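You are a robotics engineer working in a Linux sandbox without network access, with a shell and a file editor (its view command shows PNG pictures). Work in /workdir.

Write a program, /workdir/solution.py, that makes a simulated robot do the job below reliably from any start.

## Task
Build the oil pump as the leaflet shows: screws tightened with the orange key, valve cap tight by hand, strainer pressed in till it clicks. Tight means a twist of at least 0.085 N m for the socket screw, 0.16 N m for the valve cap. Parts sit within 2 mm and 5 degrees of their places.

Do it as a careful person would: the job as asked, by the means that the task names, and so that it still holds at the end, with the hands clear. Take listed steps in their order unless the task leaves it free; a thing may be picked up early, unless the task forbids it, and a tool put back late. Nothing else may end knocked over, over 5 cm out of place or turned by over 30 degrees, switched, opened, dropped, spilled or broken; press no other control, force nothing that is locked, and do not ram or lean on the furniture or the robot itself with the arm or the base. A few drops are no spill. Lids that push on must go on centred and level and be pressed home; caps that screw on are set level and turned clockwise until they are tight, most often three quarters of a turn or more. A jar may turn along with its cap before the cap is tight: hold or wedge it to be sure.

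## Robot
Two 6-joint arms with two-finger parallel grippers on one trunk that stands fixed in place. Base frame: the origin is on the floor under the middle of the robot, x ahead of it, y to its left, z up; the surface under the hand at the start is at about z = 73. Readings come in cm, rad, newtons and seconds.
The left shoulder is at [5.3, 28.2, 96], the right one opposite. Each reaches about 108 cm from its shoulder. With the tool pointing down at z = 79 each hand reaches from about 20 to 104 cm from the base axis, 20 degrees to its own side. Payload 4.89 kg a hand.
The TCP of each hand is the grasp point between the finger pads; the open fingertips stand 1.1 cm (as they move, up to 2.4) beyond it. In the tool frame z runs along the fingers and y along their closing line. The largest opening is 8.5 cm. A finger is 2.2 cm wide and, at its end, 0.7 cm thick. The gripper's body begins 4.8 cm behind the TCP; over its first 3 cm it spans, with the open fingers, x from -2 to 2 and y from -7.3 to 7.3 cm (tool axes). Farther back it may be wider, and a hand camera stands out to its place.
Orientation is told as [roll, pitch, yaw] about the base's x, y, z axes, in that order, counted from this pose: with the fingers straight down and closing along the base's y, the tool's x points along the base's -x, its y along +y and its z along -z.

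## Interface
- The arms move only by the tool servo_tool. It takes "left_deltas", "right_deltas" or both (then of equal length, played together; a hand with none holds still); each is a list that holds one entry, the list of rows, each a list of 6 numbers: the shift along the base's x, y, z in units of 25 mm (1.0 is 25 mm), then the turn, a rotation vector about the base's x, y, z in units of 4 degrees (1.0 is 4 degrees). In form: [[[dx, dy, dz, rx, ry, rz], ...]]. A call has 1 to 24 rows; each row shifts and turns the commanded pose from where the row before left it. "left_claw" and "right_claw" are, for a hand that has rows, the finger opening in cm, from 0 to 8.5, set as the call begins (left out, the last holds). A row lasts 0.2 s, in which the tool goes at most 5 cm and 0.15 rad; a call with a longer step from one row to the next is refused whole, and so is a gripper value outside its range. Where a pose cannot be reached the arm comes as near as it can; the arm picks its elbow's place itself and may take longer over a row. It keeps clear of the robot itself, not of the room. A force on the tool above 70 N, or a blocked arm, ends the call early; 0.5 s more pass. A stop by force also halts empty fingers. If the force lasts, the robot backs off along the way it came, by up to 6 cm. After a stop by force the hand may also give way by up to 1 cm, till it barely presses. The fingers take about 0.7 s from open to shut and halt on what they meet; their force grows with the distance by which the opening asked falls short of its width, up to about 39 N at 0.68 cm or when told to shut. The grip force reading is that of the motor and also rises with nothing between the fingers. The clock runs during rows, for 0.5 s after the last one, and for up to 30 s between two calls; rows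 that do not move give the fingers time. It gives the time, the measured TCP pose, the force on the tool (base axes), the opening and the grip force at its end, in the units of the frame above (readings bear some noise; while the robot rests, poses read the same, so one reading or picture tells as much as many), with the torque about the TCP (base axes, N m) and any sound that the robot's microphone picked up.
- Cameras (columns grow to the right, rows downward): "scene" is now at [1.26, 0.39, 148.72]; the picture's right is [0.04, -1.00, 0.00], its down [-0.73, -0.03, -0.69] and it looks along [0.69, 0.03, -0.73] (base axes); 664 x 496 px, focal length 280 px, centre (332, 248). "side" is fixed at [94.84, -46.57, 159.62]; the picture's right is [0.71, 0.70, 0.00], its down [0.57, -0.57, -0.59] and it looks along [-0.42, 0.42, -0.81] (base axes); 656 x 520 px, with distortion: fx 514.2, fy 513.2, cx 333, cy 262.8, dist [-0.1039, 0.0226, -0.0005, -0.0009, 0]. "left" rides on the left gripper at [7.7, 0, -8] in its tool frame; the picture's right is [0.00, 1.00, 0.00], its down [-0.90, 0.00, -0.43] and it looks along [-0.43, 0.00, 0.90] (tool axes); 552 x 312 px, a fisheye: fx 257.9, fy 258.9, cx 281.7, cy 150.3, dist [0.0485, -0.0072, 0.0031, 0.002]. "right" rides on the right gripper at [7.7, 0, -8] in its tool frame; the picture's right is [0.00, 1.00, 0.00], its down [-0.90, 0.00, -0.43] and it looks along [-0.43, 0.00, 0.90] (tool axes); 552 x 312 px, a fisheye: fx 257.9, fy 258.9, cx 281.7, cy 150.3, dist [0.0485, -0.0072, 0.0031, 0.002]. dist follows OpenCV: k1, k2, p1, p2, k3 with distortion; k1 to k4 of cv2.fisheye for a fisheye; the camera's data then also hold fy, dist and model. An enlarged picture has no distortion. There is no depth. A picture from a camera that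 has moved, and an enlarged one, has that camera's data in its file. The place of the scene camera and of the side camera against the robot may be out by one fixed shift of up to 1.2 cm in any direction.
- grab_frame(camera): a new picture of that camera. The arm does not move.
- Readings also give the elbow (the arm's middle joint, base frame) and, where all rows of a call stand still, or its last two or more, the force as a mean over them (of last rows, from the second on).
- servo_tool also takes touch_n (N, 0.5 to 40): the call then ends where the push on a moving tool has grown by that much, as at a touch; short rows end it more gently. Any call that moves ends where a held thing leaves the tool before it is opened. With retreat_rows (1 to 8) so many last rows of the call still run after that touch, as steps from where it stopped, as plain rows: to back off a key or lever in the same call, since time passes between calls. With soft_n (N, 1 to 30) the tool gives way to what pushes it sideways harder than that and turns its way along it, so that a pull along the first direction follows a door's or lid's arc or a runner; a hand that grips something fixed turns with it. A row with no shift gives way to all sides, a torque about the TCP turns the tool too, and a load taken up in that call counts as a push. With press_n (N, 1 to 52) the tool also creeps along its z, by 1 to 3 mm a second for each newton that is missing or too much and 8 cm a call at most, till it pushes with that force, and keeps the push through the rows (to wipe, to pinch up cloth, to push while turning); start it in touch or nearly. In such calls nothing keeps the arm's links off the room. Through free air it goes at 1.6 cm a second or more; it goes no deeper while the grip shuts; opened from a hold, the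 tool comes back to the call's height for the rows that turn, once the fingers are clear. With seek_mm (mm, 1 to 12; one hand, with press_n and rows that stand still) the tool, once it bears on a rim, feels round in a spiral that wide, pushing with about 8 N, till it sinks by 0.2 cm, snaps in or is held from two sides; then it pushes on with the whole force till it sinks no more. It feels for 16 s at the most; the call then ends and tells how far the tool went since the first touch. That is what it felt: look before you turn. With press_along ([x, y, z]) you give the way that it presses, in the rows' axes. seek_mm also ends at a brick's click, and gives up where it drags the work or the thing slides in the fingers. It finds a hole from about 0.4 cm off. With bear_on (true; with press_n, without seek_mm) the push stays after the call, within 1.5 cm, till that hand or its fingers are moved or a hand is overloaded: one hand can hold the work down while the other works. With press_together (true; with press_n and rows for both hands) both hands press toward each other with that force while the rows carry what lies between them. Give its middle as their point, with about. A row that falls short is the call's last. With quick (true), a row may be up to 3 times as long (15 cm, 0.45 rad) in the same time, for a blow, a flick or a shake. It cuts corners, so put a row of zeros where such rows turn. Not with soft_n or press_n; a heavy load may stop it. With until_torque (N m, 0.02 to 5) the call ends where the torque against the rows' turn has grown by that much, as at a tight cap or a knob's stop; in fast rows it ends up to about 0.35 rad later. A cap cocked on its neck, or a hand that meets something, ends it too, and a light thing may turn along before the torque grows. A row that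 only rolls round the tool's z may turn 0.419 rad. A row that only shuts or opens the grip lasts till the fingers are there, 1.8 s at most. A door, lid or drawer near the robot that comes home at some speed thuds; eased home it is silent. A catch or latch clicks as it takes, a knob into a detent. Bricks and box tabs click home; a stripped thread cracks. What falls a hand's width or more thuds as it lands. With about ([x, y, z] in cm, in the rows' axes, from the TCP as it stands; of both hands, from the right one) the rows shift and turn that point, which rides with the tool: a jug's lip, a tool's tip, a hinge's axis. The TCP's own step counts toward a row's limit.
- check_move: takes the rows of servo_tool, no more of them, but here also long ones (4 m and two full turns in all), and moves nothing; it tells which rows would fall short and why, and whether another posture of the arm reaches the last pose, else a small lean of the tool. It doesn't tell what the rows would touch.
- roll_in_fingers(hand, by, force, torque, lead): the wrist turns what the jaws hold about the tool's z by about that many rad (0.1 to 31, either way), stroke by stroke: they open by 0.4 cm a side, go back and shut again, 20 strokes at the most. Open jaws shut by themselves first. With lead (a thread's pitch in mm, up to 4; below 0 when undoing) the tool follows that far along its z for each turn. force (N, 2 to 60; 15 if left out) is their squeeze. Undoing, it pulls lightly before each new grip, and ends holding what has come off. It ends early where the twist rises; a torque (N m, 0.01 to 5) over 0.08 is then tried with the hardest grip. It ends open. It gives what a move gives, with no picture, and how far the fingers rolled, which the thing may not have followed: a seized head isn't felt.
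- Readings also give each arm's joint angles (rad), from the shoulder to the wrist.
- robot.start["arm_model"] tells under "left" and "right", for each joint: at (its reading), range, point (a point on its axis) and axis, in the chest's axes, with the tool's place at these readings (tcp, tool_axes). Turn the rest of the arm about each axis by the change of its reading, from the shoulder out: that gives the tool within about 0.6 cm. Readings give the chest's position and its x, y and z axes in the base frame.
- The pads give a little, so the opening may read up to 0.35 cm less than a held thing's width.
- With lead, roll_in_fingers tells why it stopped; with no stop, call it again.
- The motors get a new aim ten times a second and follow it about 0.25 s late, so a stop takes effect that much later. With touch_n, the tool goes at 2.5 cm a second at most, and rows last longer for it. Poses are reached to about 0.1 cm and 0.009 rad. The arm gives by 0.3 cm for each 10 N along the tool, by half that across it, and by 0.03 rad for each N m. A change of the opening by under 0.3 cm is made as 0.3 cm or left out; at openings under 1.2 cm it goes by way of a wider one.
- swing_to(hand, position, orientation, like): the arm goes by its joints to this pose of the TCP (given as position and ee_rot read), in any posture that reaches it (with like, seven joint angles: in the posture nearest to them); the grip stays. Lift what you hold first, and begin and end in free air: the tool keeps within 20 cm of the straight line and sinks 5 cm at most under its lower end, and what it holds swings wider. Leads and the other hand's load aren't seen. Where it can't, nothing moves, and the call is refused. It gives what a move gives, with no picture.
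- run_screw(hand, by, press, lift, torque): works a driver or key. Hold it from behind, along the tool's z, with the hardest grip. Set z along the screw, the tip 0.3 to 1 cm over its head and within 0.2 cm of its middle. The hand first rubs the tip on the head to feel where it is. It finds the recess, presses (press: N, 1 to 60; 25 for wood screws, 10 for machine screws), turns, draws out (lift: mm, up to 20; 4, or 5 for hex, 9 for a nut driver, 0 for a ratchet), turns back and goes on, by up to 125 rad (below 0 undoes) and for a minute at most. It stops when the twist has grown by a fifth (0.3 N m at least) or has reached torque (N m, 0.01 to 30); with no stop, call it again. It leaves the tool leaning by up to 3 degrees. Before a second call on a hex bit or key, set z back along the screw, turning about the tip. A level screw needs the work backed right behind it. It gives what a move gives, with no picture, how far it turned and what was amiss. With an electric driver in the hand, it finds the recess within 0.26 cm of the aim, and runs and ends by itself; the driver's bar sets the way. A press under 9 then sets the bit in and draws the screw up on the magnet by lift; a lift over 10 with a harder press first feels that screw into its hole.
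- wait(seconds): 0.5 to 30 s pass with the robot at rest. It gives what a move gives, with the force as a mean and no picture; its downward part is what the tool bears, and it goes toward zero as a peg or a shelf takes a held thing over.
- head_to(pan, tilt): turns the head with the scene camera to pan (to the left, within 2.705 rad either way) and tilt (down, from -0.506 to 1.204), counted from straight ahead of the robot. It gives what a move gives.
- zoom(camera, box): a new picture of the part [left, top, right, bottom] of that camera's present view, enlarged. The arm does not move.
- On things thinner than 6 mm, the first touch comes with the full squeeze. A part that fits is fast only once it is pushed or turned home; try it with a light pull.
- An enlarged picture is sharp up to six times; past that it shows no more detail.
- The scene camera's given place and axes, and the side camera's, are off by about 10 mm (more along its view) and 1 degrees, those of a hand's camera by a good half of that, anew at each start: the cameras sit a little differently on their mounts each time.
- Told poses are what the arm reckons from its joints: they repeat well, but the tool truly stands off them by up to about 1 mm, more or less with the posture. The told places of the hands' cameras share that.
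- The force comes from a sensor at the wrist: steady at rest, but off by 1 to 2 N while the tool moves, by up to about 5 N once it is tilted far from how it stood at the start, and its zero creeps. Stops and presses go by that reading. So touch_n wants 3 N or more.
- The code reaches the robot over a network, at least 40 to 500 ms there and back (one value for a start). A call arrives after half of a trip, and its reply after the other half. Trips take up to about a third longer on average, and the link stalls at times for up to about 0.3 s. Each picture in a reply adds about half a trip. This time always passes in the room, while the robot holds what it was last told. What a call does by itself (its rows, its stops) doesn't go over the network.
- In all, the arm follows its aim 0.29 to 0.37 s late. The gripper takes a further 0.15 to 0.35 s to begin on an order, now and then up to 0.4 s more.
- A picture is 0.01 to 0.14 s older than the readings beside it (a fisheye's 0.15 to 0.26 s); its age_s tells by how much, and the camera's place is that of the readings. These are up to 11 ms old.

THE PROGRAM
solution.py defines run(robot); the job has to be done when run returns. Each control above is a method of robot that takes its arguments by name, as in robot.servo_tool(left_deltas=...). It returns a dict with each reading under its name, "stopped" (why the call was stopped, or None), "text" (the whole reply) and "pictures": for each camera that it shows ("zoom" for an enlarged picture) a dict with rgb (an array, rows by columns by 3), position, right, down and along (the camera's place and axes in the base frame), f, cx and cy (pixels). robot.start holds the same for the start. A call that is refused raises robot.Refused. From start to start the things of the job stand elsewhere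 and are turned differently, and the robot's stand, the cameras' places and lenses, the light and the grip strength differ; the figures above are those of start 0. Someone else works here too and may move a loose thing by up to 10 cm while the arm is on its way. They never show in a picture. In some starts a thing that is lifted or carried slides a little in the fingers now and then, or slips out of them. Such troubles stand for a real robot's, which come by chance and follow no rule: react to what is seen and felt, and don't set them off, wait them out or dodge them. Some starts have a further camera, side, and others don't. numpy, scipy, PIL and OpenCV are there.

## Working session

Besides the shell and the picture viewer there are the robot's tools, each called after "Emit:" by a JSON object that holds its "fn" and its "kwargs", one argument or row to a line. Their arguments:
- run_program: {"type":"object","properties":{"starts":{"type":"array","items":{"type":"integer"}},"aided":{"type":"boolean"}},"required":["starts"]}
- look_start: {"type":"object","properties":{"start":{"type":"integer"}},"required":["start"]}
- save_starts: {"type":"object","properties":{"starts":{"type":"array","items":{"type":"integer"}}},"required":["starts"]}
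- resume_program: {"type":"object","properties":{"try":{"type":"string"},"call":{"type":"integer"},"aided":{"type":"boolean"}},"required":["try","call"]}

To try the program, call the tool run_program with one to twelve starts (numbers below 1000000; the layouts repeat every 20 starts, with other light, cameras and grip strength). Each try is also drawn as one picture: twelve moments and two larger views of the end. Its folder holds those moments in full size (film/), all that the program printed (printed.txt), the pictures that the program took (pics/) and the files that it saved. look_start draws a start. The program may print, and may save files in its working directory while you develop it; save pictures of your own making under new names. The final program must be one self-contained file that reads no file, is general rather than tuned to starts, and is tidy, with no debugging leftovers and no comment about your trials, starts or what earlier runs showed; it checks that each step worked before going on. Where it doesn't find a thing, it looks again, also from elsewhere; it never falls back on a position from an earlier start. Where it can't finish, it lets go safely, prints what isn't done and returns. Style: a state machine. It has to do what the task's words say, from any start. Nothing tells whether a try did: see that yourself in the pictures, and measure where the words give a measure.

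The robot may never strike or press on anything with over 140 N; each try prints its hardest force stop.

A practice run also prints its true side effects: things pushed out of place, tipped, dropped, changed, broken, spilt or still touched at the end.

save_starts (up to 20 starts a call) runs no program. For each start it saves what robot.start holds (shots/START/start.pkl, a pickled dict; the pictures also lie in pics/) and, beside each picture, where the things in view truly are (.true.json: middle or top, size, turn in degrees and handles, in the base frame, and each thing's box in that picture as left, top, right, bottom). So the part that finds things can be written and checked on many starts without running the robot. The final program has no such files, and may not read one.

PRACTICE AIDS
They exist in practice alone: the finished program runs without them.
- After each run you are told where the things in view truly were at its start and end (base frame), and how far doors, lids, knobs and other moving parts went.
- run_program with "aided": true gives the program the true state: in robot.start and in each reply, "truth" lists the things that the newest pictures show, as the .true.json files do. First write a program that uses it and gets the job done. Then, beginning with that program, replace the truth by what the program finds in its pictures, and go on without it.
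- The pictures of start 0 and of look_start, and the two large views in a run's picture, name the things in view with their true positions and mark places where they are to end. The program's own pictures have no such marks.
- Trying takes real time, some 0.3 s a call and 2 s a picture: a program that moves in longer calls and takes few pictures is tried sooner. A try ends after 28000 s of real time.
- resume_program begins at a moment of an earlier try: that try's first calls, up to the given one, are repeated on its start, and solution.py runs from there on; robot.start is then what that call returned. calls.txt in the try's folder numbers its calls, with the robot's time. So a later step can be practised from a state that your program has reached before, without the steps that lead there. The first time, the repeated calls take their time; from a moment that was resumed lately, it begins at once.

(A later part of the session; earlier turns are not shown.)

View /workdir/runs/022_start225/film.png

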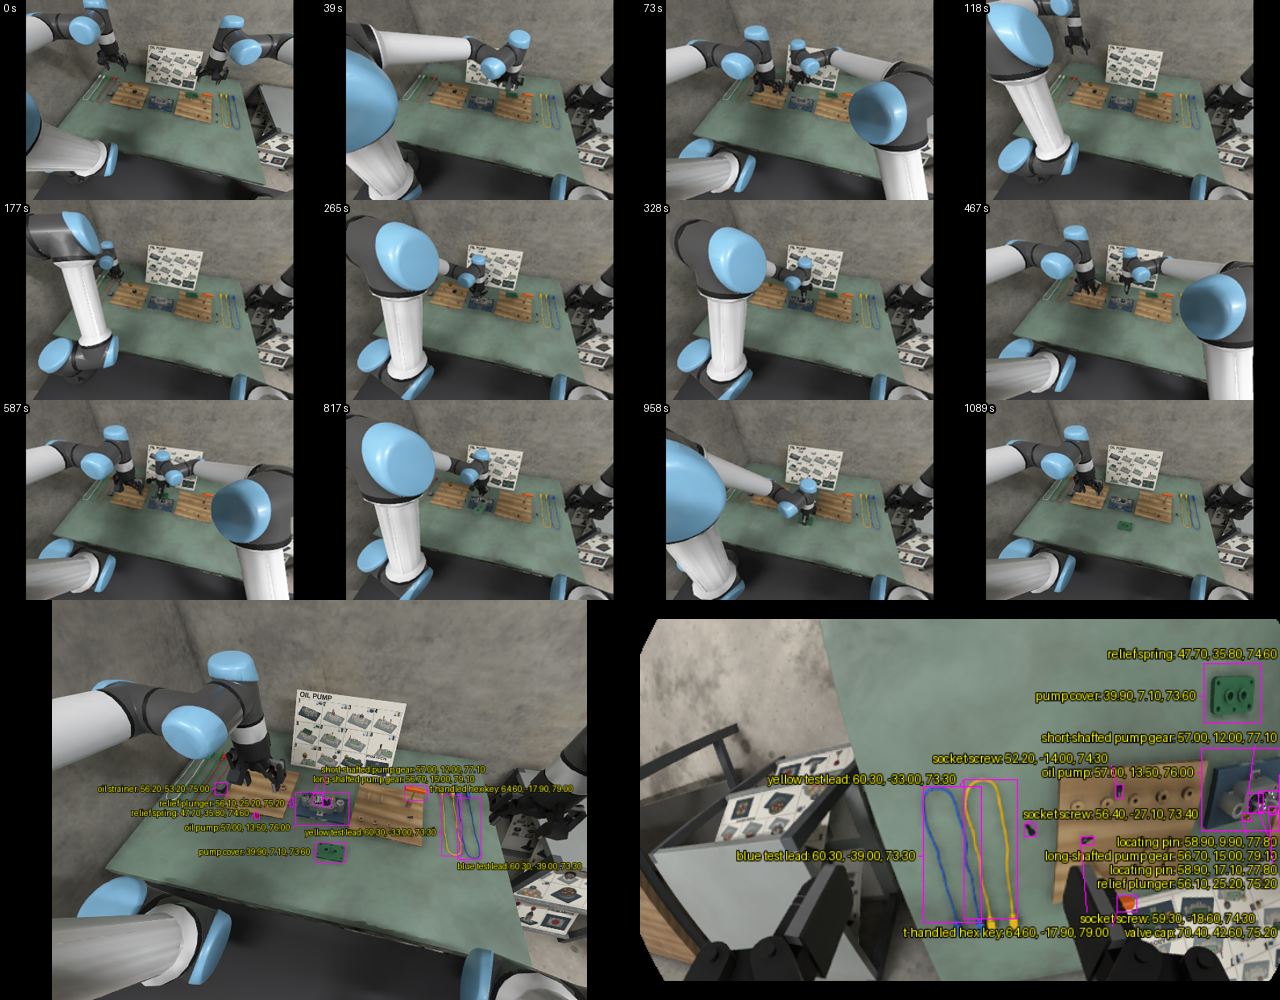

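View /workdir/runs/022_start230/film.png

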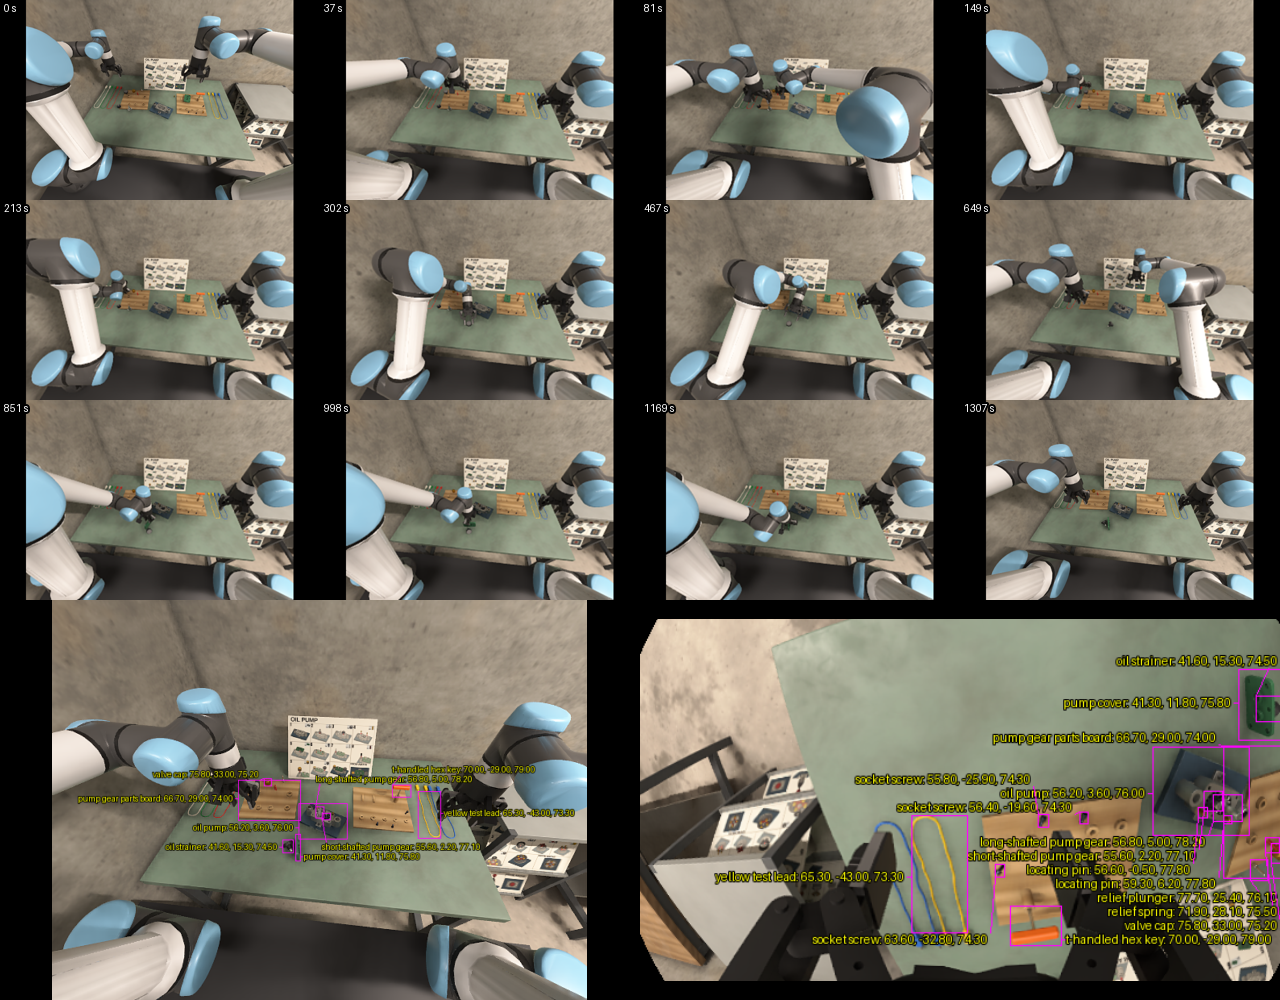

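```bash
cd /workdir; mkdir -p keep; cp -r runs/022_start225 runs/022_start230 keep/; cat src/k_job.py src/b_things.py
```

```text
# ------------------------------------------------------------- state machine

MOST_SETBACKS = 14
MOST_STATES = 130


class State(enum.Enum):
    CALIBRATE = enum.auto()
    SURVEY = enum.auto()
    BEGIN_STEP = enum.auto()
    FIND = enum.auto()
    PICK = enum.auto()
    LAY_DOWN = enum.auto()
    HAND_OVER = enum.auto()
    MEASURE = enum.auto()
    FIND_BASE = enum.auto()
    OFFER = enum.auto()
    FIT = enum.auto()
    CHECK = enum.auto()
    RECOVER = enum.auto()
    PARK = enum.auto()
    DONE = enum.auto()


class Job:
    """The state machine: each state is a method of its name, which returns the next state."""

    def __init__(self, robot):
        self.bench = Bench(robot)
        self.finder, self.hands, self.fitter = Finder(self.bench), Hands(self.bench), Fitter(self.bench)
        self.todo, self.undone = collections.deque(STEPS), []
        self.step = None
        self.setbacks, self.states = collections.Counter(), collections.Counter()
        self.trouble = None
        self.whole_views = []
        self.sighting = None
        self.tried, self.misses = [], 0
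        self.style = Style.TOP
        self.arm = self.bench.left
        self.measures = 0
        self.felt_home = False
        self.regrips, self.idle_turns = 0, 0
        self.base_found = False
        self.post_seen = False

    def run(self):
        state = State.CALIBRATE
        while state is not State.DONE:
            self.states[self.step] += 1
            try:
                if self.states[self.step] > MOST_STATES and state is not State.PARK:
                    state = self.give_up('it makes no headway')
                else:
                    state = getattr(self, state.name.lower())()
            except Exception as trouble:  # whatever goes wrong, the hands have to end safely
                state = self.after(trouble)

    def after(self, trouble):
        """The state that follows a setback."""
        print(f'{self.step.title if self.step else "looking round"}: {trouble}')
        self.trouble = trouble
        self.setbacks[self.step] += 5 if isinstance(trouble, NotFound) else 1
        if self.setbacks[self.step] > MOST_SETBACKS:
            return self.give_up(trouble)
        if isinstance(trouble, BaseMoved):
            return State.FIND_BASE
        return State.RECOVER if self.step else State.CALIBRATE

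    def give_up(self, reason):
        """Drops the remaining steps, but for putting back the key if it is in hand."""
        print(f'Giving up: {reason}')
        self.undone += [step for step in self.todo if step not in self.undone]
        self.todo.clear()
        if self.arm.load and self.step.way is Way.DRIVE:
            self.undone = [step for step in self.undone if step is not STOW_KEY]
            self.todo.append(STOW_KEY)
            self.step = STOW_KEY
            return State.RECOVER
        return State.PARK

    def end_step(self):
        self.todo.popleft()
        self.tried.clear()
        return State.BEGIN_STEP

    # ---- states

    def calibrate(self):
        bench = self.bench
        bench.things.clear()
        views = bench.overview(back=3 * (self.setbacks[None] % 3))
        bench.place('pump', bench.spot_pump(views))
        bench.chart(views)
        self.whole_views = [view.corrected(bench.calibrate(arm)) for arm, view in zip(bench.arms, views)]
        bench.chart(self.whole_views)
        return State.SURVEY

    def survey(self):
        bench, finder = self.bench, self.finder
        boards = {'cover board': ('cover', 'pin', 'screw'),
                  'gear board': ('long gear', 'short gear', 'plunger', 'spring', 'cap', 'strainer')}
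        close = {}
        for arm, board in zip((bench.right, bench.left), boards):
            wide, close[board] = bench.survey(arm, bench.things[board].middle)
            self.whole_views += wide
        bench.chart(self.whole_views)
        self.whole_views = []
        for board in boards:
            bench.refine_board(board, close[board])
        finder.loose.clear()
        finder.note(KINDS['key'], self.fitter.place(STOW_KEY, STOW_KEY.home))
        for board, names in boards.items():
            finder.take_stock(close.pop(board), names)
        return State.BEGIN_STEP

    def begin_step(self):
        if not self.todo:
            return State.PARK
        self.step = self.todo[0]
        if self.bench.fitted.pop(self.step.title, None):
            del self.bench.things[self.step.title]
            return State.CHECK
        return State.OFFER if self.arm.load else State.FIND

    def find(self):
        self.sighting = None
        self.sighting = self.finder.find(self.step.kind)
        part = self.bench.things[self.sighting.name]
        if part.shape is KEY and not self.post_seen and part.axis[2] > 0.99:
            self.bench.place('post', Body(KEY_POST, pose(rot(heading(part.T) * Z), (*part.T[:2, 3], TABLE_TOP))))
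            self.post_seen = True
        return State.PICK

    def choose_grip(self):
        """The arm and grip for the sighted part; after several misses it is first moved to a free place."""
        bench, step, (name, _, _, clutter) = self.bench, self.step, self.sighting
        styles = [Style.TOP, Style.FLANK, Style.ROUGH]
        if self.misses % 3 == 2:
            styles = [Style.TOP, Style.ROUGH, Style.FLANK]
        for style in styles:
            fixed = style is Style.TOP and step.kind.shape is COVER
            destination = self.fitter.place(step, step.home).T if fixed else None
            for arm in bench.arms_for(bench.things[name].middle):
                fitting = arm if style is Style.TOP else bench.other(arm)
                if style is not Style.ROUGH and not self.fitter.within_reach(fitting, step):
                    continue
                for grip in ranked_grips(bench, arm, name, step.kind, style, clutter, self.tried)[:120]:
                    for option in sorted((grip, grip.flipped()), key=lambda option: abs(arm.spin(option.T))):
                        if feasible(bench, arm, name, option, destination):
                            return arm, option
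        self.finder.postpone(name)
        raise Setback('there is no room to grip the part')

    def pick(self):
        name, _, views, _ = self.sighting
        self.arm, grip = self.choose_grip()
        self.tried.append(grip.T)
        self.misses += 1
        self.hands.take(self.arm, grip, views, self.finder.blockers(grip.body.middle, [name]), wary=self.misses < 4)
        self.finder.forget(name)
        self.sighting, self.style, self.misses, self.measures = None, grip.style, 0, 0
        afresh = self.step.way is Way.MESH and len(self.tried) % 3 == 0
        if grip.style is Style.TOP and self.fitter.entered(self.step, self.arm.held) and not afresh:
            self.fitter.straighten(self.arm)
            return State.FIT
        self.hands.lift(self.arm)
        if grip.style is Style.TOP:
            return State.MEASURE if self.step.way is Way.DRIVE else State.OFFER
        return State.HAND_OVER if grip.style is Style.FLANK else State.LAY_DOWN

    def lay_down(self):
        self.finder.note(self.step.kind, self.hands.lay_down(self.arm))
        self.finder.prefer(self.step.kind)
        return State.FIND

    def hand_over(self):
        giver, taker = self.arm, self.bench.other(self.arm)
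        try:
            self.hands.hand_over(giver, self.step.kind)
        finally:
            if taker.load:
                self.arm, self.style = taker, Style.TOP
        return State.MEASURE if self.step.way is Way.DRIVE else State.OFFER

    def measure(self):
        self.fitter.measure(self.arm, self.step)
        self.measures += 1
        load = self.arm.load
        tilt, (x, _, z) = angle(load.axis, -Z), load.T[:3, 3]
        slide = z - fingertip(self.arm.opening) - self.step.kind.top[1]
        if self.step.way is Way.DRIVE and (tilt > 0.035 or abs(x) > 0.3 or slide > 1.1) and self.regrips < 8:
            self.regrips += 1
            self.todo.appendleft(STOW_KEY)
            self.step = STOW_KEY
        return State.LAY_DOWN if tilt > 0.45 else State.OFFER

    def find_base(self):
        find = self.bench.find_pump if self.step.base == 'pump' else self.bench.find_post
        find(self.bench.other(self.arm))
        self.base_found = True
        return State.OFFER

    def offer(self):
        tolerance = (0.16, 1.0, np.inf)[min(self.measures, 2)]
        if not self.fitter.offer(self.arm, self.step, tolerance, wary=not self.base_found):
            return State.MEASURE
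        self.measures, self.base_found = 0, False
        return State.FIT

    def fit(self):
        arm, step, fitter = self.arm, self.step, self.fitter
        if step.way is Way.DRIVE:
            self.idle_turns += 1
            tight, self.idle_turns = fitter.drive(arm, step), 0
            return self.end_step() if tight else State.OFFER
        clicks = self.bench.link.clicks
        fitter.lower(arm, step)
        if step.push:
            fitter.push(arm, step.push)
        if step.way is Way.SCREW_ON:
            fitter.screw_on(arm, step)
        clicked = step.way is not Way.CLICK or fitter.press_in(arm, step, clicks)
        self.hands.let_go(arm)
        self.felt_home = clicked or fitter.press_on(arm, step, clicks)
        if not self.felt_home:
            self.finder.note(step.kind, fitter.place(step, step.home + 0.3))
            raise Setback('no click was heard')
        return State.CHECK

    def check(self):
        """Looks whether the part is home: with one picture, and in doubt from three sides."""
        arm, step, fitter = self.arm, self.step, self.fitter
        felt_home, self.felt_home = self.felt_home, False
        home = fitter.place(step, step.home)
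        evidence, part = 0.0, None
        if felt_home:
            fitter.look_at_base(arm, step, [home])
            top = apply(home.T, 0.8 * home.shape.high[2] * Z)
            evidence, part = fitter.inspect(step, [arm.close_view(top, home.shape.reach + 1.5)])
        if evidence < 0.4 or not fitter.at_home(step, part):
            evidence, part = fitter.inspect(step, self.bench.close_looks(arm, home, home.shape.reach + 3))
        seen = evidence > (0.2 if felt_home else 0.55)
        if seen and fitter.at_home(step, part) and (felt_home or step.way in (Way.SLIDE, Way.MESH)):
            if step is STOW_KEY:
                self.finder.note(step.kind, home)
            else:
                self.bench.fitted[step.title] = home.at(inv(self.bench.things['pump'].T) @ home.T)
                self.bench.place('pump', self.bench.things['pump'])
            return self.end_step()
        if seen:
            self.finder.note(step.kind, part)
            self.finder.prefer(step.kind)
        else:
            self.finder.lose(step.kind, home.middle)
        raise Setback('the part is not at its place')

    def recover(self):
        """Frees the hands, finds out whether the part is still held, and goes on from there."""
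        bench, arm, step = self.bench, self.arm, self.step
        bench.link.call('wait', seconds=1)
        left_at = None
        for hand in bench.arms:
            if hand.load and (hand is not arm or not hand.holds):
                left_at, hand.load = hand.held, None
                hand.grip(max(hand.opening, 1.5))
        for hand in (bench.other(arm), arm):
            if bench.room(hand, hand.pose) < 1.5 and bench.creep(hand, hand.pose @ shift(z=-3), 12) > 2 and hand.load:
                left_at = self.hands.let_go(hand)
        if left_at:
            if np.hypot(*self.fitter.offset(step, left_at)[:2]) < 1.5 and step.way is not Way.DRIVE:
                return State.CHECK
            self.finder.lose(step.kind, left_at.middle)
        if not arm.load:
            return State.FIND
        if isinstance(self.trouble, NoTurn) and self.idle_turns % 3 == 0:
            setting_in = next(other for other in STEPS if other.at == step.at)
            self.todo.extendleft([setting_in, STOW_KEY])
            return State.BEGIN_STEP
        again = self.setbacks[step] % 3 > 0 and not isinstance(self.trouble, NoWay)
        if self.style is Style.TOP:
            return State.MEASURE if again or arm.load.shape is KEY else State.LAY_DOWN
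        return State.HAND_OVER if self.style is Style.FLANK and again else State.LAY_DOWN

    def park(self):
        """Puts down what is still held, takes the hands clear and tells what is done."""
        bench = self.bench
        for arm in sorted(bench.arms, key=lambda arm: bool(arm.load), reverse=True):
                if bench.room(arm, arm.pose) < 1.5:
                    bench.creep(arm, arm.pose @ shift(z=-4), 12)
                if arm.load and arm.holds:
                    self.hands.lay_down(arm)
                if arm.load:
                    bench.creep(arm, moved(arm.pose, (TABLE_TOP - bench.lowest(arm, arm.pose)) * Z), 4)
                    self.hands.let_go(arm, 8.0)
                bench.rest(arm)
        print('Not done: ' + ', '.join(step.title for step in self.undone) if self.undone else 'The pump is built.')
        return State.DONE


def run(robot):
    Job(robot).run()


# -------------------------------------------------------------------- things

FACE = 4.6
COVER_THICKNESS = 0.8
GEAR_SEATS = (-1.5, 0.0), (1.5, 0.0)
PIN_HOLES = (-3.6, 1.9), (3.6, 1.9)
SCREW_HOLES = (-3.8, -1.9), (3.8, -1.9), (0.0, 2.2)
VALVE, INLET = (-6.4, 0.0), (6.6, 0.0)
PLATE_TOP = 1.4
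BOARD_TOP = 0.9

PUMP = Shape(
    [Block((-9, 9), (-5.5, 5.5), (0, PLATE_TOP), 'blue'),
     Block((-4.6, 4.6), (-2.8, 2.8), (1.4, FACE), 'steel', corner=1.0),
     Block((-1.2, 1.2), (-5.0, 5.0), (1.4, 2.3), 'steel', edged=False),
     Block((-6, 6), (-0.8, 0.8), (1.4, 3.6), 'steel', edged=False),
     Post(1.4, 1.4, 5.15, 'steel', at=VALVE), Post(1.0, 5.15, 6.0, 'steel', at=VALVE, edged=False),
     Post(1.4, 1.4, 5.6, 'steel', at=INLET)],
    [arc(*at, FACE, 0.405, 0.13) for at in PIN_HOLES] + [arc(*at, FACE, 0.3, 0.1) for at in SCREW_HOLES]
    + [arc(x, y, FACE, 1.785, 0.3, np.arctan2(0, x) - 1.9, np.arctan2(0, x) + 1.9) for x, y in GEAR_SEATS]
    + [arc(*VALVE, 6.0, 0.615, 0.2), arc(*INLET, 5.6, 0.81, 0.2)], step=0.4)

COVER = Shape(
    [Block((-4.6, 4.6), (-2.8, 2.8), (0, COVER_THICKNESS), 'green', corner=1.0)]
    + [Post(1.05, COVER_THICKNESS, 1.3, 'green', at=at) for at in GEAR_SEATS],
    [arc(*at, z, 0.42, 0.13) for at in PIN_HOLES for z in (0, COVER_THICKNESS)]
    + [arc(*at, z, 0.33, 0.1) for at in SCREW_HOLES for z in (0, COVER_THICKNESS)]
    + [arc(*at, z, 0.63, 0.2) for at in GEAR_SEATS for z in (0, 1.3)], step=0.3)


def gear_shape(height, stuff):
    return Shape([Post(0.6, 0, 1.0, 'steel', (0.12, 0)), Post(0.6, 2.6, height, 'steel', (0, 0.12)),
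                  Post(1.14, 1.0, 2.6, stuff, edged=False), Post(1.7, 1.12, 2.48, stuff, edged=False)],
                 [arc(0, 0, z, 1.14, 0.15) for z in (1.0, 2.6)], step=0.13)


LONG_GEAR = gear_shape(6.4, 'steel')
SHORT_GEAR = gear_shape(4.2, 'black')
PIN = Shape([Post(0.395, 0, 2.4, 'brass', (0.11, 0.11))], step=0.1)
SCREW = Shape([Post(0.29, 0, 1.3, 'black', (0.08, 0)), Post(0.5, 1.3, 1.9, 'black', (0, 0.04))], step=0.07)
PLUNGER = Shape([Post(0.6, 0, 1.4, 'steel', (0.1, 0.1)), Post(0.3, 1.4, 4.4, 'steel', (0, 0.06))], step=0.13)
SPRING = Shape([Post(0.53, 0, 3.2, 'red')], step=0.11)
CAP = Shape([Post(1.5, 0, 2.6, 'brass', (0, 0.15))], [arc(0, 0, 0, 0.95, 0.2)], step=0.2)
STRAINER = Shape([Post(0.7, 0, 1.2, 'steel', (0.12, 0)), Post(1.0, 1.2, 2.6, 'black'),
                  Post(2.1, 2.6, 3.8, 'black', (0.2, 0)), Post(2.1, 3.5, 4.0, 'black', (0, 0.2), edged=False),
                  Post(1.8, 3.7, 4.005, 'steel', edged=False)], step=0.18)
KEY = Shape([Post(0.27, 0, 8.6, 'steel'), Bar((-3.6, 3.6), (-0.8, 0.8), (8.6, 10.2), 'orange', corner=0.4)], step=0.2)
KEY_POST = Shape([Post(1.0, BOARD_TOP, 4.9, 'wood')], [arc(0, 0, 4.9, 0.375, 0.1)], step=0.2)
KEY_POST_ON_BOARD = shift(7.0, 4.0)


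def board_shape(rings, others=()):
    return Shape([Block((-12.5, 12.5), (-12, 12), (0, BOARD_TOP), 'wood'), *others]
                 + [Post(radius, BOARD_TOP, top, 'wood', at=at) for at, radius, top in rings], step=0.5)


GEAR_BOARD = board_shape([((-7, 3), 1.4, 1.9), ((8.5, 2), 1.3, 1.9), ((-4.5, -6.5), 1.25, 1.7),
                          ((1, -6.5), 1.3, 1.7), ((8.5, -6.5), 1.3, 1.9)])
COVER_BOARD = board_shape([((x, -7), 1.08, 1.7) for x in (-9, -4)] + [((x, -7), 0.92, 1.7) for x in (1, 5.5, 10)],
                          [Block((x - 0.4, x + 0.4), (2.3, 6.7), (BOARD_TOP, 1.7), 'wood') for x in (-8, -3)])
LEAFLET_LEAN = np.radians(30)
LEAFLET = Shape([Block((0, 0.6), (-21, 21), (0, 30), 'paper')], step=1.0)
```

```bash
cd /workdir; cat src/h_finder.py src/i_hands.py
```

```text
# ------------------------------------------------------------- finding parts

Sighting = collections.namedtuple('Sighting', 'name evidence views clutter')


def squared(body):
    """The body, turned by the least angle onto one of its ends, or the key onto one of its flat sides."""
    axis = max([body.axis, body.T[:3, 1]] if body.shape is KEY else [body.axis], key=lambda axis: abs(axis[2]))
    up = np.copysign(1, axis[2]) * Z
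    return body.at(turned(body.T, unit(np.cross(axis, up)) * angle(axis, up), body.middle))


class Finder:
    """Keeps track of the loose parts, and searches for those that are not where they were."""

    def __init__(self, bench):
        self.bench, self.loose, self.serial = bench, {}, itertools.count(1)
        self.lost_at, self.decoys = {}, []

    def note(self, kind, body):
        name = f'{kind.name} {next(self.serial)}'
        self.loose[name], self.bench.things[name] = kind, body
        return name

    def forget(self, name):
        del self.loose[name], self.bench.things[name]

    def known(self, kind):
        return [name for name, other in self.loose.items() if other is kind]

    def blockers(self, point, without=()):
        """What may hide a part at this point."""
        return self.bench.around(point, 15, [*without, 'table', 'gear board', 'cover board'])

    def vacant(self, body):
        """Whether nothing else is known to be where the body is."""
        return self.bench.clearance(body.middle[None] + 0.4 * Z, ['table'])[0] > 0.12 and self.possible(body)

    def possible(self, body, name=None):
        """Whether the body is not just another part of its kind, nor in the pump's foot, which has no openings."""
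        things, points = self.bench.things, apply(body.T, body.shape.surface(0.2))
        others = [things[other] for other in (*self.loose, *self.bench.fitted) if other != name]
        return (things['pump'].distance(points[points[:, 2] < TABLE_TOP + 1.7]).min(initial=0) > -0.45
                and not any(other.shape is body.shape
                            and np.linalg.norm((other.middle - body.middle) * (1, 1, 0.4)) < 0.65 for other in others))

    def levels(self, body):
        """The heights of the flat surfaces that a body may rest on where it is."""
        points, levels = apply(body.T, body.shape.surface(0.2)), [TABLE_TOP]
        points = points[points[:, 2] < body.bottom + 0.3]
        for base in (self.bench.things[name] for name in ('gear board', 'cover board', 'pump')):
            slab = base.shape.solids[0]
            inside = (slab.high[:2] - np.abs(apply(inv(base.T), points)[:, :2])).min(1).max()
            if inside > -0.5:
                levels = levels * bool(inside < 0.8) + [TABLE_TOP + slab.high[2]]
        return np.unique(levels)

    def settled(self, body):
        """The body, set square and on the surface under it where it is so within the error of the pictures."""
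        if turn_between(squared(body).T, body.T) * body.shape.reach < 0.11:
            body = squared(body)
        gaps = body.bottom - self.levels(body)
        gap = min(gaps, key=lambda gap: abs(gap + 0.1))
        return body.at(moved(body.T, -gap * Z)) if -0.35 < gap < 0.15 or gaps.max() < 0 else body

    def resting(self, body, views, blockers):
        """The best fit of a body that rests square on one of the surfaces, as (evidence, body)."""
        top = (body.shape.high[2] if body.axis[2] > 0 else body.shape.low[2]) * Z
        seen_top, body = apply(body.T, top), squared(body)
        shifts = [(0, 0), (seen_top - apply(body.T, top))[:2]]
        if body.shape is KEY:
            shifts = itertools.product((0, -0.2, 0.2), repeat=2)
        guesses = [body.at(moved(body.T, (x, y, level - 0.08 - body.bottom)))
                   for level, (x, y) in itertools.product(self.levels(body), shifts) if abs(level - body.bottom) < 1.3]
        return best_fit(guesses, views, 0.13 * min(body.shape.reach, 4), blockers, give=(1, 1, 0.01, 1e-4, 1e-4, 0.5))

    def spot(self, kind, views, on_pump=False):
        """What looks like this kind of part in enlarged pictures, as (evidence, body), the best first."""
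        things = self.bench.things
        area = things['table'].shape.solids[0]
        known = [things[name] for name in [*self.loose, *self.bench.fitted, 'post', 'leaflet'] if name in things]
        known += [raised(things[name]) for name in ('pump', 'gear board', 'cover board')]
        if on_pump:
            x, y, _ = things['pump'].middle
            area = Block((x - 9, x + 9), (y - 9, y + 9), (TABLE_TOP, TABLE_TOP + FACE))
            known = [body for body in known if body.shape.round]
        stuff, radius, span = kind.blob
        found = []
        for centre in blobs(views, stuff, radius, area, known, 5 if radius > 1 else 7 + 2 * kind.count):
            if on_pump and things['pump'].distance(centre * (1, 1, 0) + (TABLE_TOP + FACE) * Z) > radius + 0.3:
                continue
            evidence, body = recognise(kind.shape, views, centre, span + 0.4 * on_pump, area.high[2])
            if body and evidence > kind.sure and body.bottom < self.levels(body).min() - 0.5:
                evidence, body = recognise(kind.shape, views, centre, span, self.levels(body).min())
            if body and evidence > 0.65 * kind.sure and self.vacant(body):
                found.append((evidence, body))
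            if sum(evidence > kind.sure + 0.25 for evidence, _ in found) >= kind.count:
                break
        return sorted(found, key=lambda pair: -pair[0])

    def take_stock(self, views, names):
        """Notes the parts of these kinds: the large ones first, and the clearest of those first."""
        for large in (True, False):
            kinds = [KINDS[name] for name in names if (KINDS[name].blob[1] > 1) == large]
            found = [(evidence - kind.sure, kind, body) for kind in kinds for evidence, body in self.spot(kind, views)]
            for margin, kind, body in sorted(found, key=lambda trio: -trio[0]):
                if margin > -0.12 and len(self.known(kind)) < kind.count and self.vacant(body):
                    self.note(kind, self.settled(body))

    def clutter(self, body, views):
        """Points on the table round a body where something unknown lies, such as a lead."""
        line = np.arange(-4, 4, 0.15)
        points = grid(body.middle[0] + line, body.middle[1] + line, [TABLE_TOP + 0.25]).reshape(-1, 3)
        points = points[self.bench.clearance(points, ['table'], 1.0) > 0.3]
        if not len(points):
            return points
        blockers = self.bench.around(body.middle, 10, ['table'])
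        shown = np.array([view.shows(points, blockers) for view in views])
        mat = np.array([view.sample(view.likeness('mat'), view.project(points)[None])[0] for view in views])
        return points[shown.any(0) & ((shown * mat).max(0) < 0.3)]

    def examine(self, name):
        """Looks closely at a noted part and notes its exact pose; returns what was seen, or None."""
        bench, kind, guess = self.bench, self.loose[name], self.bench.things[name]
        arms = bench.arms_for(guess.middle)
        views = next(filter(None, (bench.close_looks(arm, guess, guess.shape.reach + 2.5) for arm in arms)), None)
        if views is None:
            return None
        blockers, ground = self.blockers(guess.middle, [name]), max(TABLE_TOP, guess.bottom - 0.9)
        evidence, body = recognise(kind.shape, views, guess.middle, 0.4 * kind.shape.reach + 0.4,
                                   ground, blockers, [guess])
        if body is None or not self.possible(body, name):
            return None
        body = min(kind.twins(body), key=lambda twin: angle(twin.axis, Z) + 0.1 * turn_between(twin.T, guess.T))
        if turn_between(squared(body).T, body.T) < 0.5:
            steady, square = self.resting(body, views, blockers)
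            if steady > max(evidence - 0.12, 0):
                evidence, body = max(evidence, steady), square
        if kind.name in LOOKALIKES:
            other = KINDS[LOOKALIKES[kind.name]]
            better, instead = recognise(other.shape, views, body.middle, 1.6, ground, blockers)
            if better > max(evidence + 0.04, other.sure) and not self.known(other):
                self.note(other, self.settled(instead))
                return None
        bench.things[name] = body = self.settled(body)
        return Sighting(name, evidence, views, self.clutter(body, views))

    def search(self, kind, centre):
        """Names of what a fresh survey round the centre shows of this kind; those that are clear are noted at once."""
        bench = self.bench
        _, views = bench.survey(bench.arms_for(centre)[0], centre)
        found = self.spot(kind, views) if views else []
        if views and np.linalg.norm((centre - bench.things['pump'].middle)[:2]) < 18:
            found = sorted(found + self.spot(kind, views, on_pump=True), key=lambda pair: -pair[0])
        del views
        found = [(evidence, body) for evidence, body in found
                 if not any(other is kind and np.linalg.norm(place - body.middle) < 0.8
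                            for other, place in self.decoys)]
        yield from [self.note(kind, self.settled(body)) for evidence, body in found[:2]
                    if evidence > kind.sure + 0.12 and self.vacant(body)]
        for evidence, body in found[:2]:
            if evidence <= kind.sure + 0.12 and self.vacant(body):
                yield self.note(kind, self.settled(body))

    def candidates(self, kind, offset):
        """Names of what may be a part of this kind: where one was lost, the noted ones, then all over the table."""
        bench, noted = self.bench, self.known(kind)
        last = self.lost_at.get(kind, bench.middle)
        if kind in self.lost_at:
            yield from self.search(kind, last + offset)
        for name in noted:
            last = bench.things[name].middle
            yield name
            yield from self.search(kind, last + offset)
        sectors = [bench.middle + (x, y, 0) for x, y in ((0, 26), (0, -26), (-3, 0), (-18, 0), (-16, 40), (-16, -42))]
        for centre in sorted(sectors, key=lambda sector: np.linalg.norm(sector - last)):
            yield from self.search(kind, centre + offset)

    def find(self, kind):
        """A sighting of a part of this kind; a doubtful one will do only if two searches show nothing better."""
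        doubtful, noted = [], self.known(kind)
        for offset in ((2, 0, 0), (9, -8, 0)):
            for name in self.candidates(kind, offset):
                before = self.bench.things[name]
                sighting = self.examine(name)
                if sighting and sighting.evidence > kind.sure:
                    if name not in noted:
                        self.lost_at.pop(kind, None)
                    return sighting
                if sighting and sighting.evidence > 0.8 * kind.sure:
                    doubtful.append((sighting.evidence, self.bench.things[name]))
                else:
                    self.decoys.append((kind, before.middle))
                self.forget(name)
        self.decoys.clear()
        sighting = doubtful and self.examine(self.note(kind, max(doubtful, key=lambda pair: pair[0])[1]))
        if not sighting:
            raise NotFound(f'no {kind.name} is to be seen')
        return sighting

    def lose(self, kind, place):
        """Notes that a part has got away near a place, perhaps to where nothing was seen before."""
        self.lost_at[kind], self.decoys = place, []

    def prefer(self, kind):
        """Puts the part that was noted last first among those of its kind."""
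        for name in self.known(kind)[:-1]:
            self.postpone(name)

    def postpone(self, name):
        """Puts a part last among those of its kind."""
        self.loose[name] = self.loose.pop(name)


# ------------------------------------------------------------ handling parts

def sight_load(holder, views, aside):
    """The load however it has slid, as (evidence, body), by the other hand's pictures and the holder's own camera.

    aside is how far the pictures may be off along the line on which the fingers close.
    """
    fingers, groups = [holder.fingers.at(pose())], (views, [holder.load_view(holder)])
    offsets = (0, -0.5, 0.5)
    slid = [holder.slid_load(*slide) for slide in itertools.product(offsets, (*offsets, 1.0), (0, -1, 1))]
    slid += [holder.slid_load(tilts=tilts) for tilts in (-4, -3, -2, 2, 3, 4)] + [holder.slid_load(z=1.6)]
    swung = [holder.slid_load(tilts=tilts) for tilts in range(-28, 29)]

    def look(starts, group, slack):
        return best_fit(starts, group, slack, fingers, give=(0.8 * slack, aside, 0.8 * slack, 0.01, 0.4 * slack, 0.01))

    candidates = [holder.load]
    for guesses, slack in ((slid, 0.33), (swung, max(0.33, 0.13 * holder.load.shape.reach))):
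        candidates += filter(None, (look(guesses, group, slack)[1] for group in groups))
        rounds = [[look([candidate], group, 0.18) for group in groups] for candidate in candidates]
        best = max(rounds, key=lambda pair: (len(views) + 0.5) * pair[0][0] + pair[1][0])[0]
        if best[0] > 0.5:
            break
    return best


class Hands:
    """Takes, passes and puts down parts."""

    def __init__(self, bench):
        self.bench = bench

    def meeting_place(self, forward, height):
        """A point over the free strip in front of the boards."""
        x, y, _ = self.bench.middle
        return np.array([max(x - 26 + forward, 40), y / 2, height])

    def close_on(self, arm, grip):
        """Shuts the fingers; the part becomes the arm's load if it is as wide as it should be."""
        least = max(grip.width - (1.0 if grip.style is Style.ROUGH else 0.3), 0.2)
        for asked in (grip.width - 1.3, 0) if grip.width > 2.5 else [0]:
            width = arm.grip(asked)
            if not least < width < grip.width + 0.22:
                arm.grip(max(grip.opening, width + 0.6))
                raise Setback(f'the fingers shut to {width:.2f} cm instead of {grip.width:.2f} cm')
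        x, _, z = apply(inv(arm.pose), grip.T[:3, 3])
        arm.load, arm.load_width = grip.body.at(shift(x, 0, z) @ inv(grip.G)), width

    def take(self, arm, grip, views, blockers, wary):
        """Grips a part, after a last look at it."""
        bench, body = self.bench, grip.body
        bench.rest(bench.other(arm))
        bench.travel(arm, grip.T @ shift(z=-STANDOFF), grip.opening)
        view = arm.close_view(body.middle, 1.5 * body.shape.reach)
        turn = 0.04 / body.shape.reach
        body, _ = fit(body, [view, view, *views], 0.18, blockers, give=(0.2, 0.2, 0.01, turn, turn, turn))
        if wary and fit(body, [view], 0.08, blockers)[1] < 0.2:
            raise Setback('the part is no longer where it was')
        grip = grip._replace(body=body)
        if (bench.creep(arm, grip.T @ shift(z=-0.4), 5) > 0.2
                or bench.creep(arm, grip.T @ shift(z=grip.deeper), 3, 0.08) > grip.deeper + 0.35):
            raise Setback('the fingers met something on their way to the part')
        self.close_on(arm, grip)

    def lift(self, arm):
        way = unit(Z - arm.pose[:3, 2])
        if self.bench.creep(arm, moved(arm.pose, (2 + 0.6 * arm.load.shape.reach) * way), 12) > 1:
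            raise Setback('the part does not come free')

    def let_go(self, arm, back=4.0):
        """Opens the fingers and draws them off; returns the part as it was left."""
        part, arm.load = arm.held, None
        wanted = max(arm.opening, 0.4)
        play = max((0.6, 1.0, 1.4),
                   key=lambda play: min(self.bench.room(arm, arm.pose, wanted + play), 0.2) + 0.01 * play)
        arm.grip(max(wanted + play, 1.3))
        self.bench.creep(arm, arm.pose @ shift(z=-back), 10)
        return part

    def lay_down(self, arm):
        """Puts the load on a free place of the table; returns it as it lies."""
        bench, part = self.bench, arm.held
        ring = arc(0, 0, TABLE_TOP + 0.5, 2 + part.shape.reach, 1.0)[0]
        places = [self.meeting_place(x, TABLE_TOP) + y * Y for x in (5, 1) for y in range(-20, 21, 5)]
        places.sort(key=lambda place: np.linalg.norm(place - self.meeting_place(3, TABLE_TOP)) - 4 * min(
            bench.clearance(np.vstack([ring, ring * (0, 0, 1)]) + place * (1, 1, 0), ['table'], 5.0).min(), 5))
        bench.rest(bench.other(arm))
        starts = [arm.pose] * (angle(arm.pose[:3, 2], -Z) < 0.7) + [arm.posed(arm.pose[:3, 3])]
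        for start, place, turn in itertools.product(starts, places[:8], (0, 0.7, -0.7, 1.5, -1.5)):
            middle = apply(start, arm.load.middle)
            T = moved(turned(start, turn * Z, middle), place - middle)
            T = moved(T, (TABLE_TOP - bench.lowest(arm, T)) * Z)
            if bench.room(arm, moved(T, 1.5 * Z)) > 1.2:
                bench.travel(arm, moved(T, (1.5 + part.shape.reach) * Z))
                if bench.creep(arm, moved(T, Z), 4) < 0.3:
                    bench.creep(arm, moved(T, -0.8 * Z), 4, 0.2)
                return self.let_go(arm)
        raise Setback('there is no free place to lay the part down')

    def receiving_grips(self, taker, kind, part, giver_T):
        """The ways for the other hand to take a held part by its top, as (cost, grip)."""
        width, tips = kind.top
        across = giver_T[:3, 1] @ part.T[:3, :3]
        square = np.arctan2(across[1], across[0]) if kind.shape.round else np.pi / 2
        quarters = range(0, 4, 1 if kind.shape.round else 2)
        shorts = (0, 0.2, 0.9) if kind.shape is KEY else (0, 0.2)
        for quarter, (play, cost), short in itertools.product(quarters, ((1.1, 0), (0.6, 0.3)), shorts):
            G = pinch(width, (tips + short) * Z, -Z, bearing(square + quarter * np.pi / 2))
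            grip = Grip(Style.TOP, part, G, width, width + play)
            if all(self.bench.room(taker, grip.T @ shift(z=-back), grip.opening, alone=True) > 1.5 for back in (0, 10)):
                between = self.bench.room_between(taker, grip.T, giver_T, grip.opening)
                if between > 0.04:
                    yield (cost + 3 * short + 0.5 * (quarter % 2) + 0.05 * abs(taker.spin(grip.T))
                           - 2 * min(between, 0.25)), grip

    def meeting_pose(self, giver, kind):
        """The tool pose at which the giver best holds its load out to the other hand."""
        taker, load, plans = self.bench.other(giver), giver.load, []
        for (forward, rise), azimuth, lean, twist in itertools.product(
                ((2, 7), (0, 12), (-4, 17), (12, 17)), (1.57, 1.25, 1.0), (0.8, 0.6, 1.0, 1.2), (0, 0.3, -0.3)):
            along = bearing(-giver.sign * azimuth, np.pi - lean)
            for camera in (-1, 1):
                axes = frame(along, camera * Z) @ rot(twist * Z)
                T = pose(axes, self.meeting_place(forward, TABLE_TOP + rise) - axes @ load.middle)
                if (axes @ load.axis)[2] > 0.2 and all(
                        self.bench.room(giver, T @ shift(z=-back), alone=True) > 1.5 for back in (0, 7)):
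                    effort = 0.03 * rise + abs(twist) + 0.3 * abs(azimuth - 1.57) + abs(lean - 0.8)
                    plans += [(effort + cost, T)
                              for cost, _ in self.receiving_grips(taker, kind, load.at(T @ load.T), T)]
            if len(plans) > 20:
                break
        if not plans:
            raise NoWay('the hands cannot meet')
        return min(plans, key=lambda plan: plan[0])[1]

    def hand_over(self, giver, kind):
        """Passes a part, held by its flank, to the other hand, which takes it by its top."""
        bench, taker = self.bench, self.bench.other(giver)

        def best_grip(part):
            options = list(self.receiving_grips(taker, kind, part, giver.pose))
            if not options:
                raise Setback('the part leaves the other hand no room')
            return min(options, key=lambda pair: pair[0])[1]

        bench.rest(taker)
        bench.travel(giver, self.meeting_pose(giver, kind))
        grip, views = best_grip(giver.held), []
        bench.set_opening(taker, max(grip.opening, 4))
        middle, up = giver.held.middle, unit(giver.held.axis - 0.6 * giver.pose[:3, 2])
        posts = [bench.vantage(taker, middle, [up * np.cos(off) + side * np.sin(off) for off in (0.9, 0.7, 0.5)],
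                               grip.T) for side in (-giver.pose[:3, 1], giver.pose[:3, 1])]
        for T in (*posts, grip.T @ shift(-1, 0, -9)):
            with contextlib.suppress(NoWay):
                if T is not None:
                    bench.travel(taker, T, low=bool(views))
                    views.append(taker.load_view(giver))
        evidence, load = sight_load(giver, views, 0.15) if len(views) > 1 else (0, None)
        if evidence < 0.3:
            raise Setback('the part cannot be made out in the hand')
        giver.load = load
        grip = best_grip(giver.held)
        bench.travel(taker, grip.T @ shift(z=-STANDOFF), grip.opening, low=True)
        last = taker.load_view(giver)
        load, _ = fit(load, [*views, last, last], 0.1, [giver.fingers.at(pose())],
                      give=(0.1, 0.2, 0.2, 0.01, 0.03, 0.01))
        part = load.at(giver.pose @ load.T)
        grip = grip._replace(body=part)
        if bench.creep(taker, grip.T, 4, 0.3) > 0.25:
            raise Setback('the hands met before the part was between the fingers')
        self.close_on(taker, grip)
        self.let_go(giver, 5.0)
        bench.rest(giver)
```

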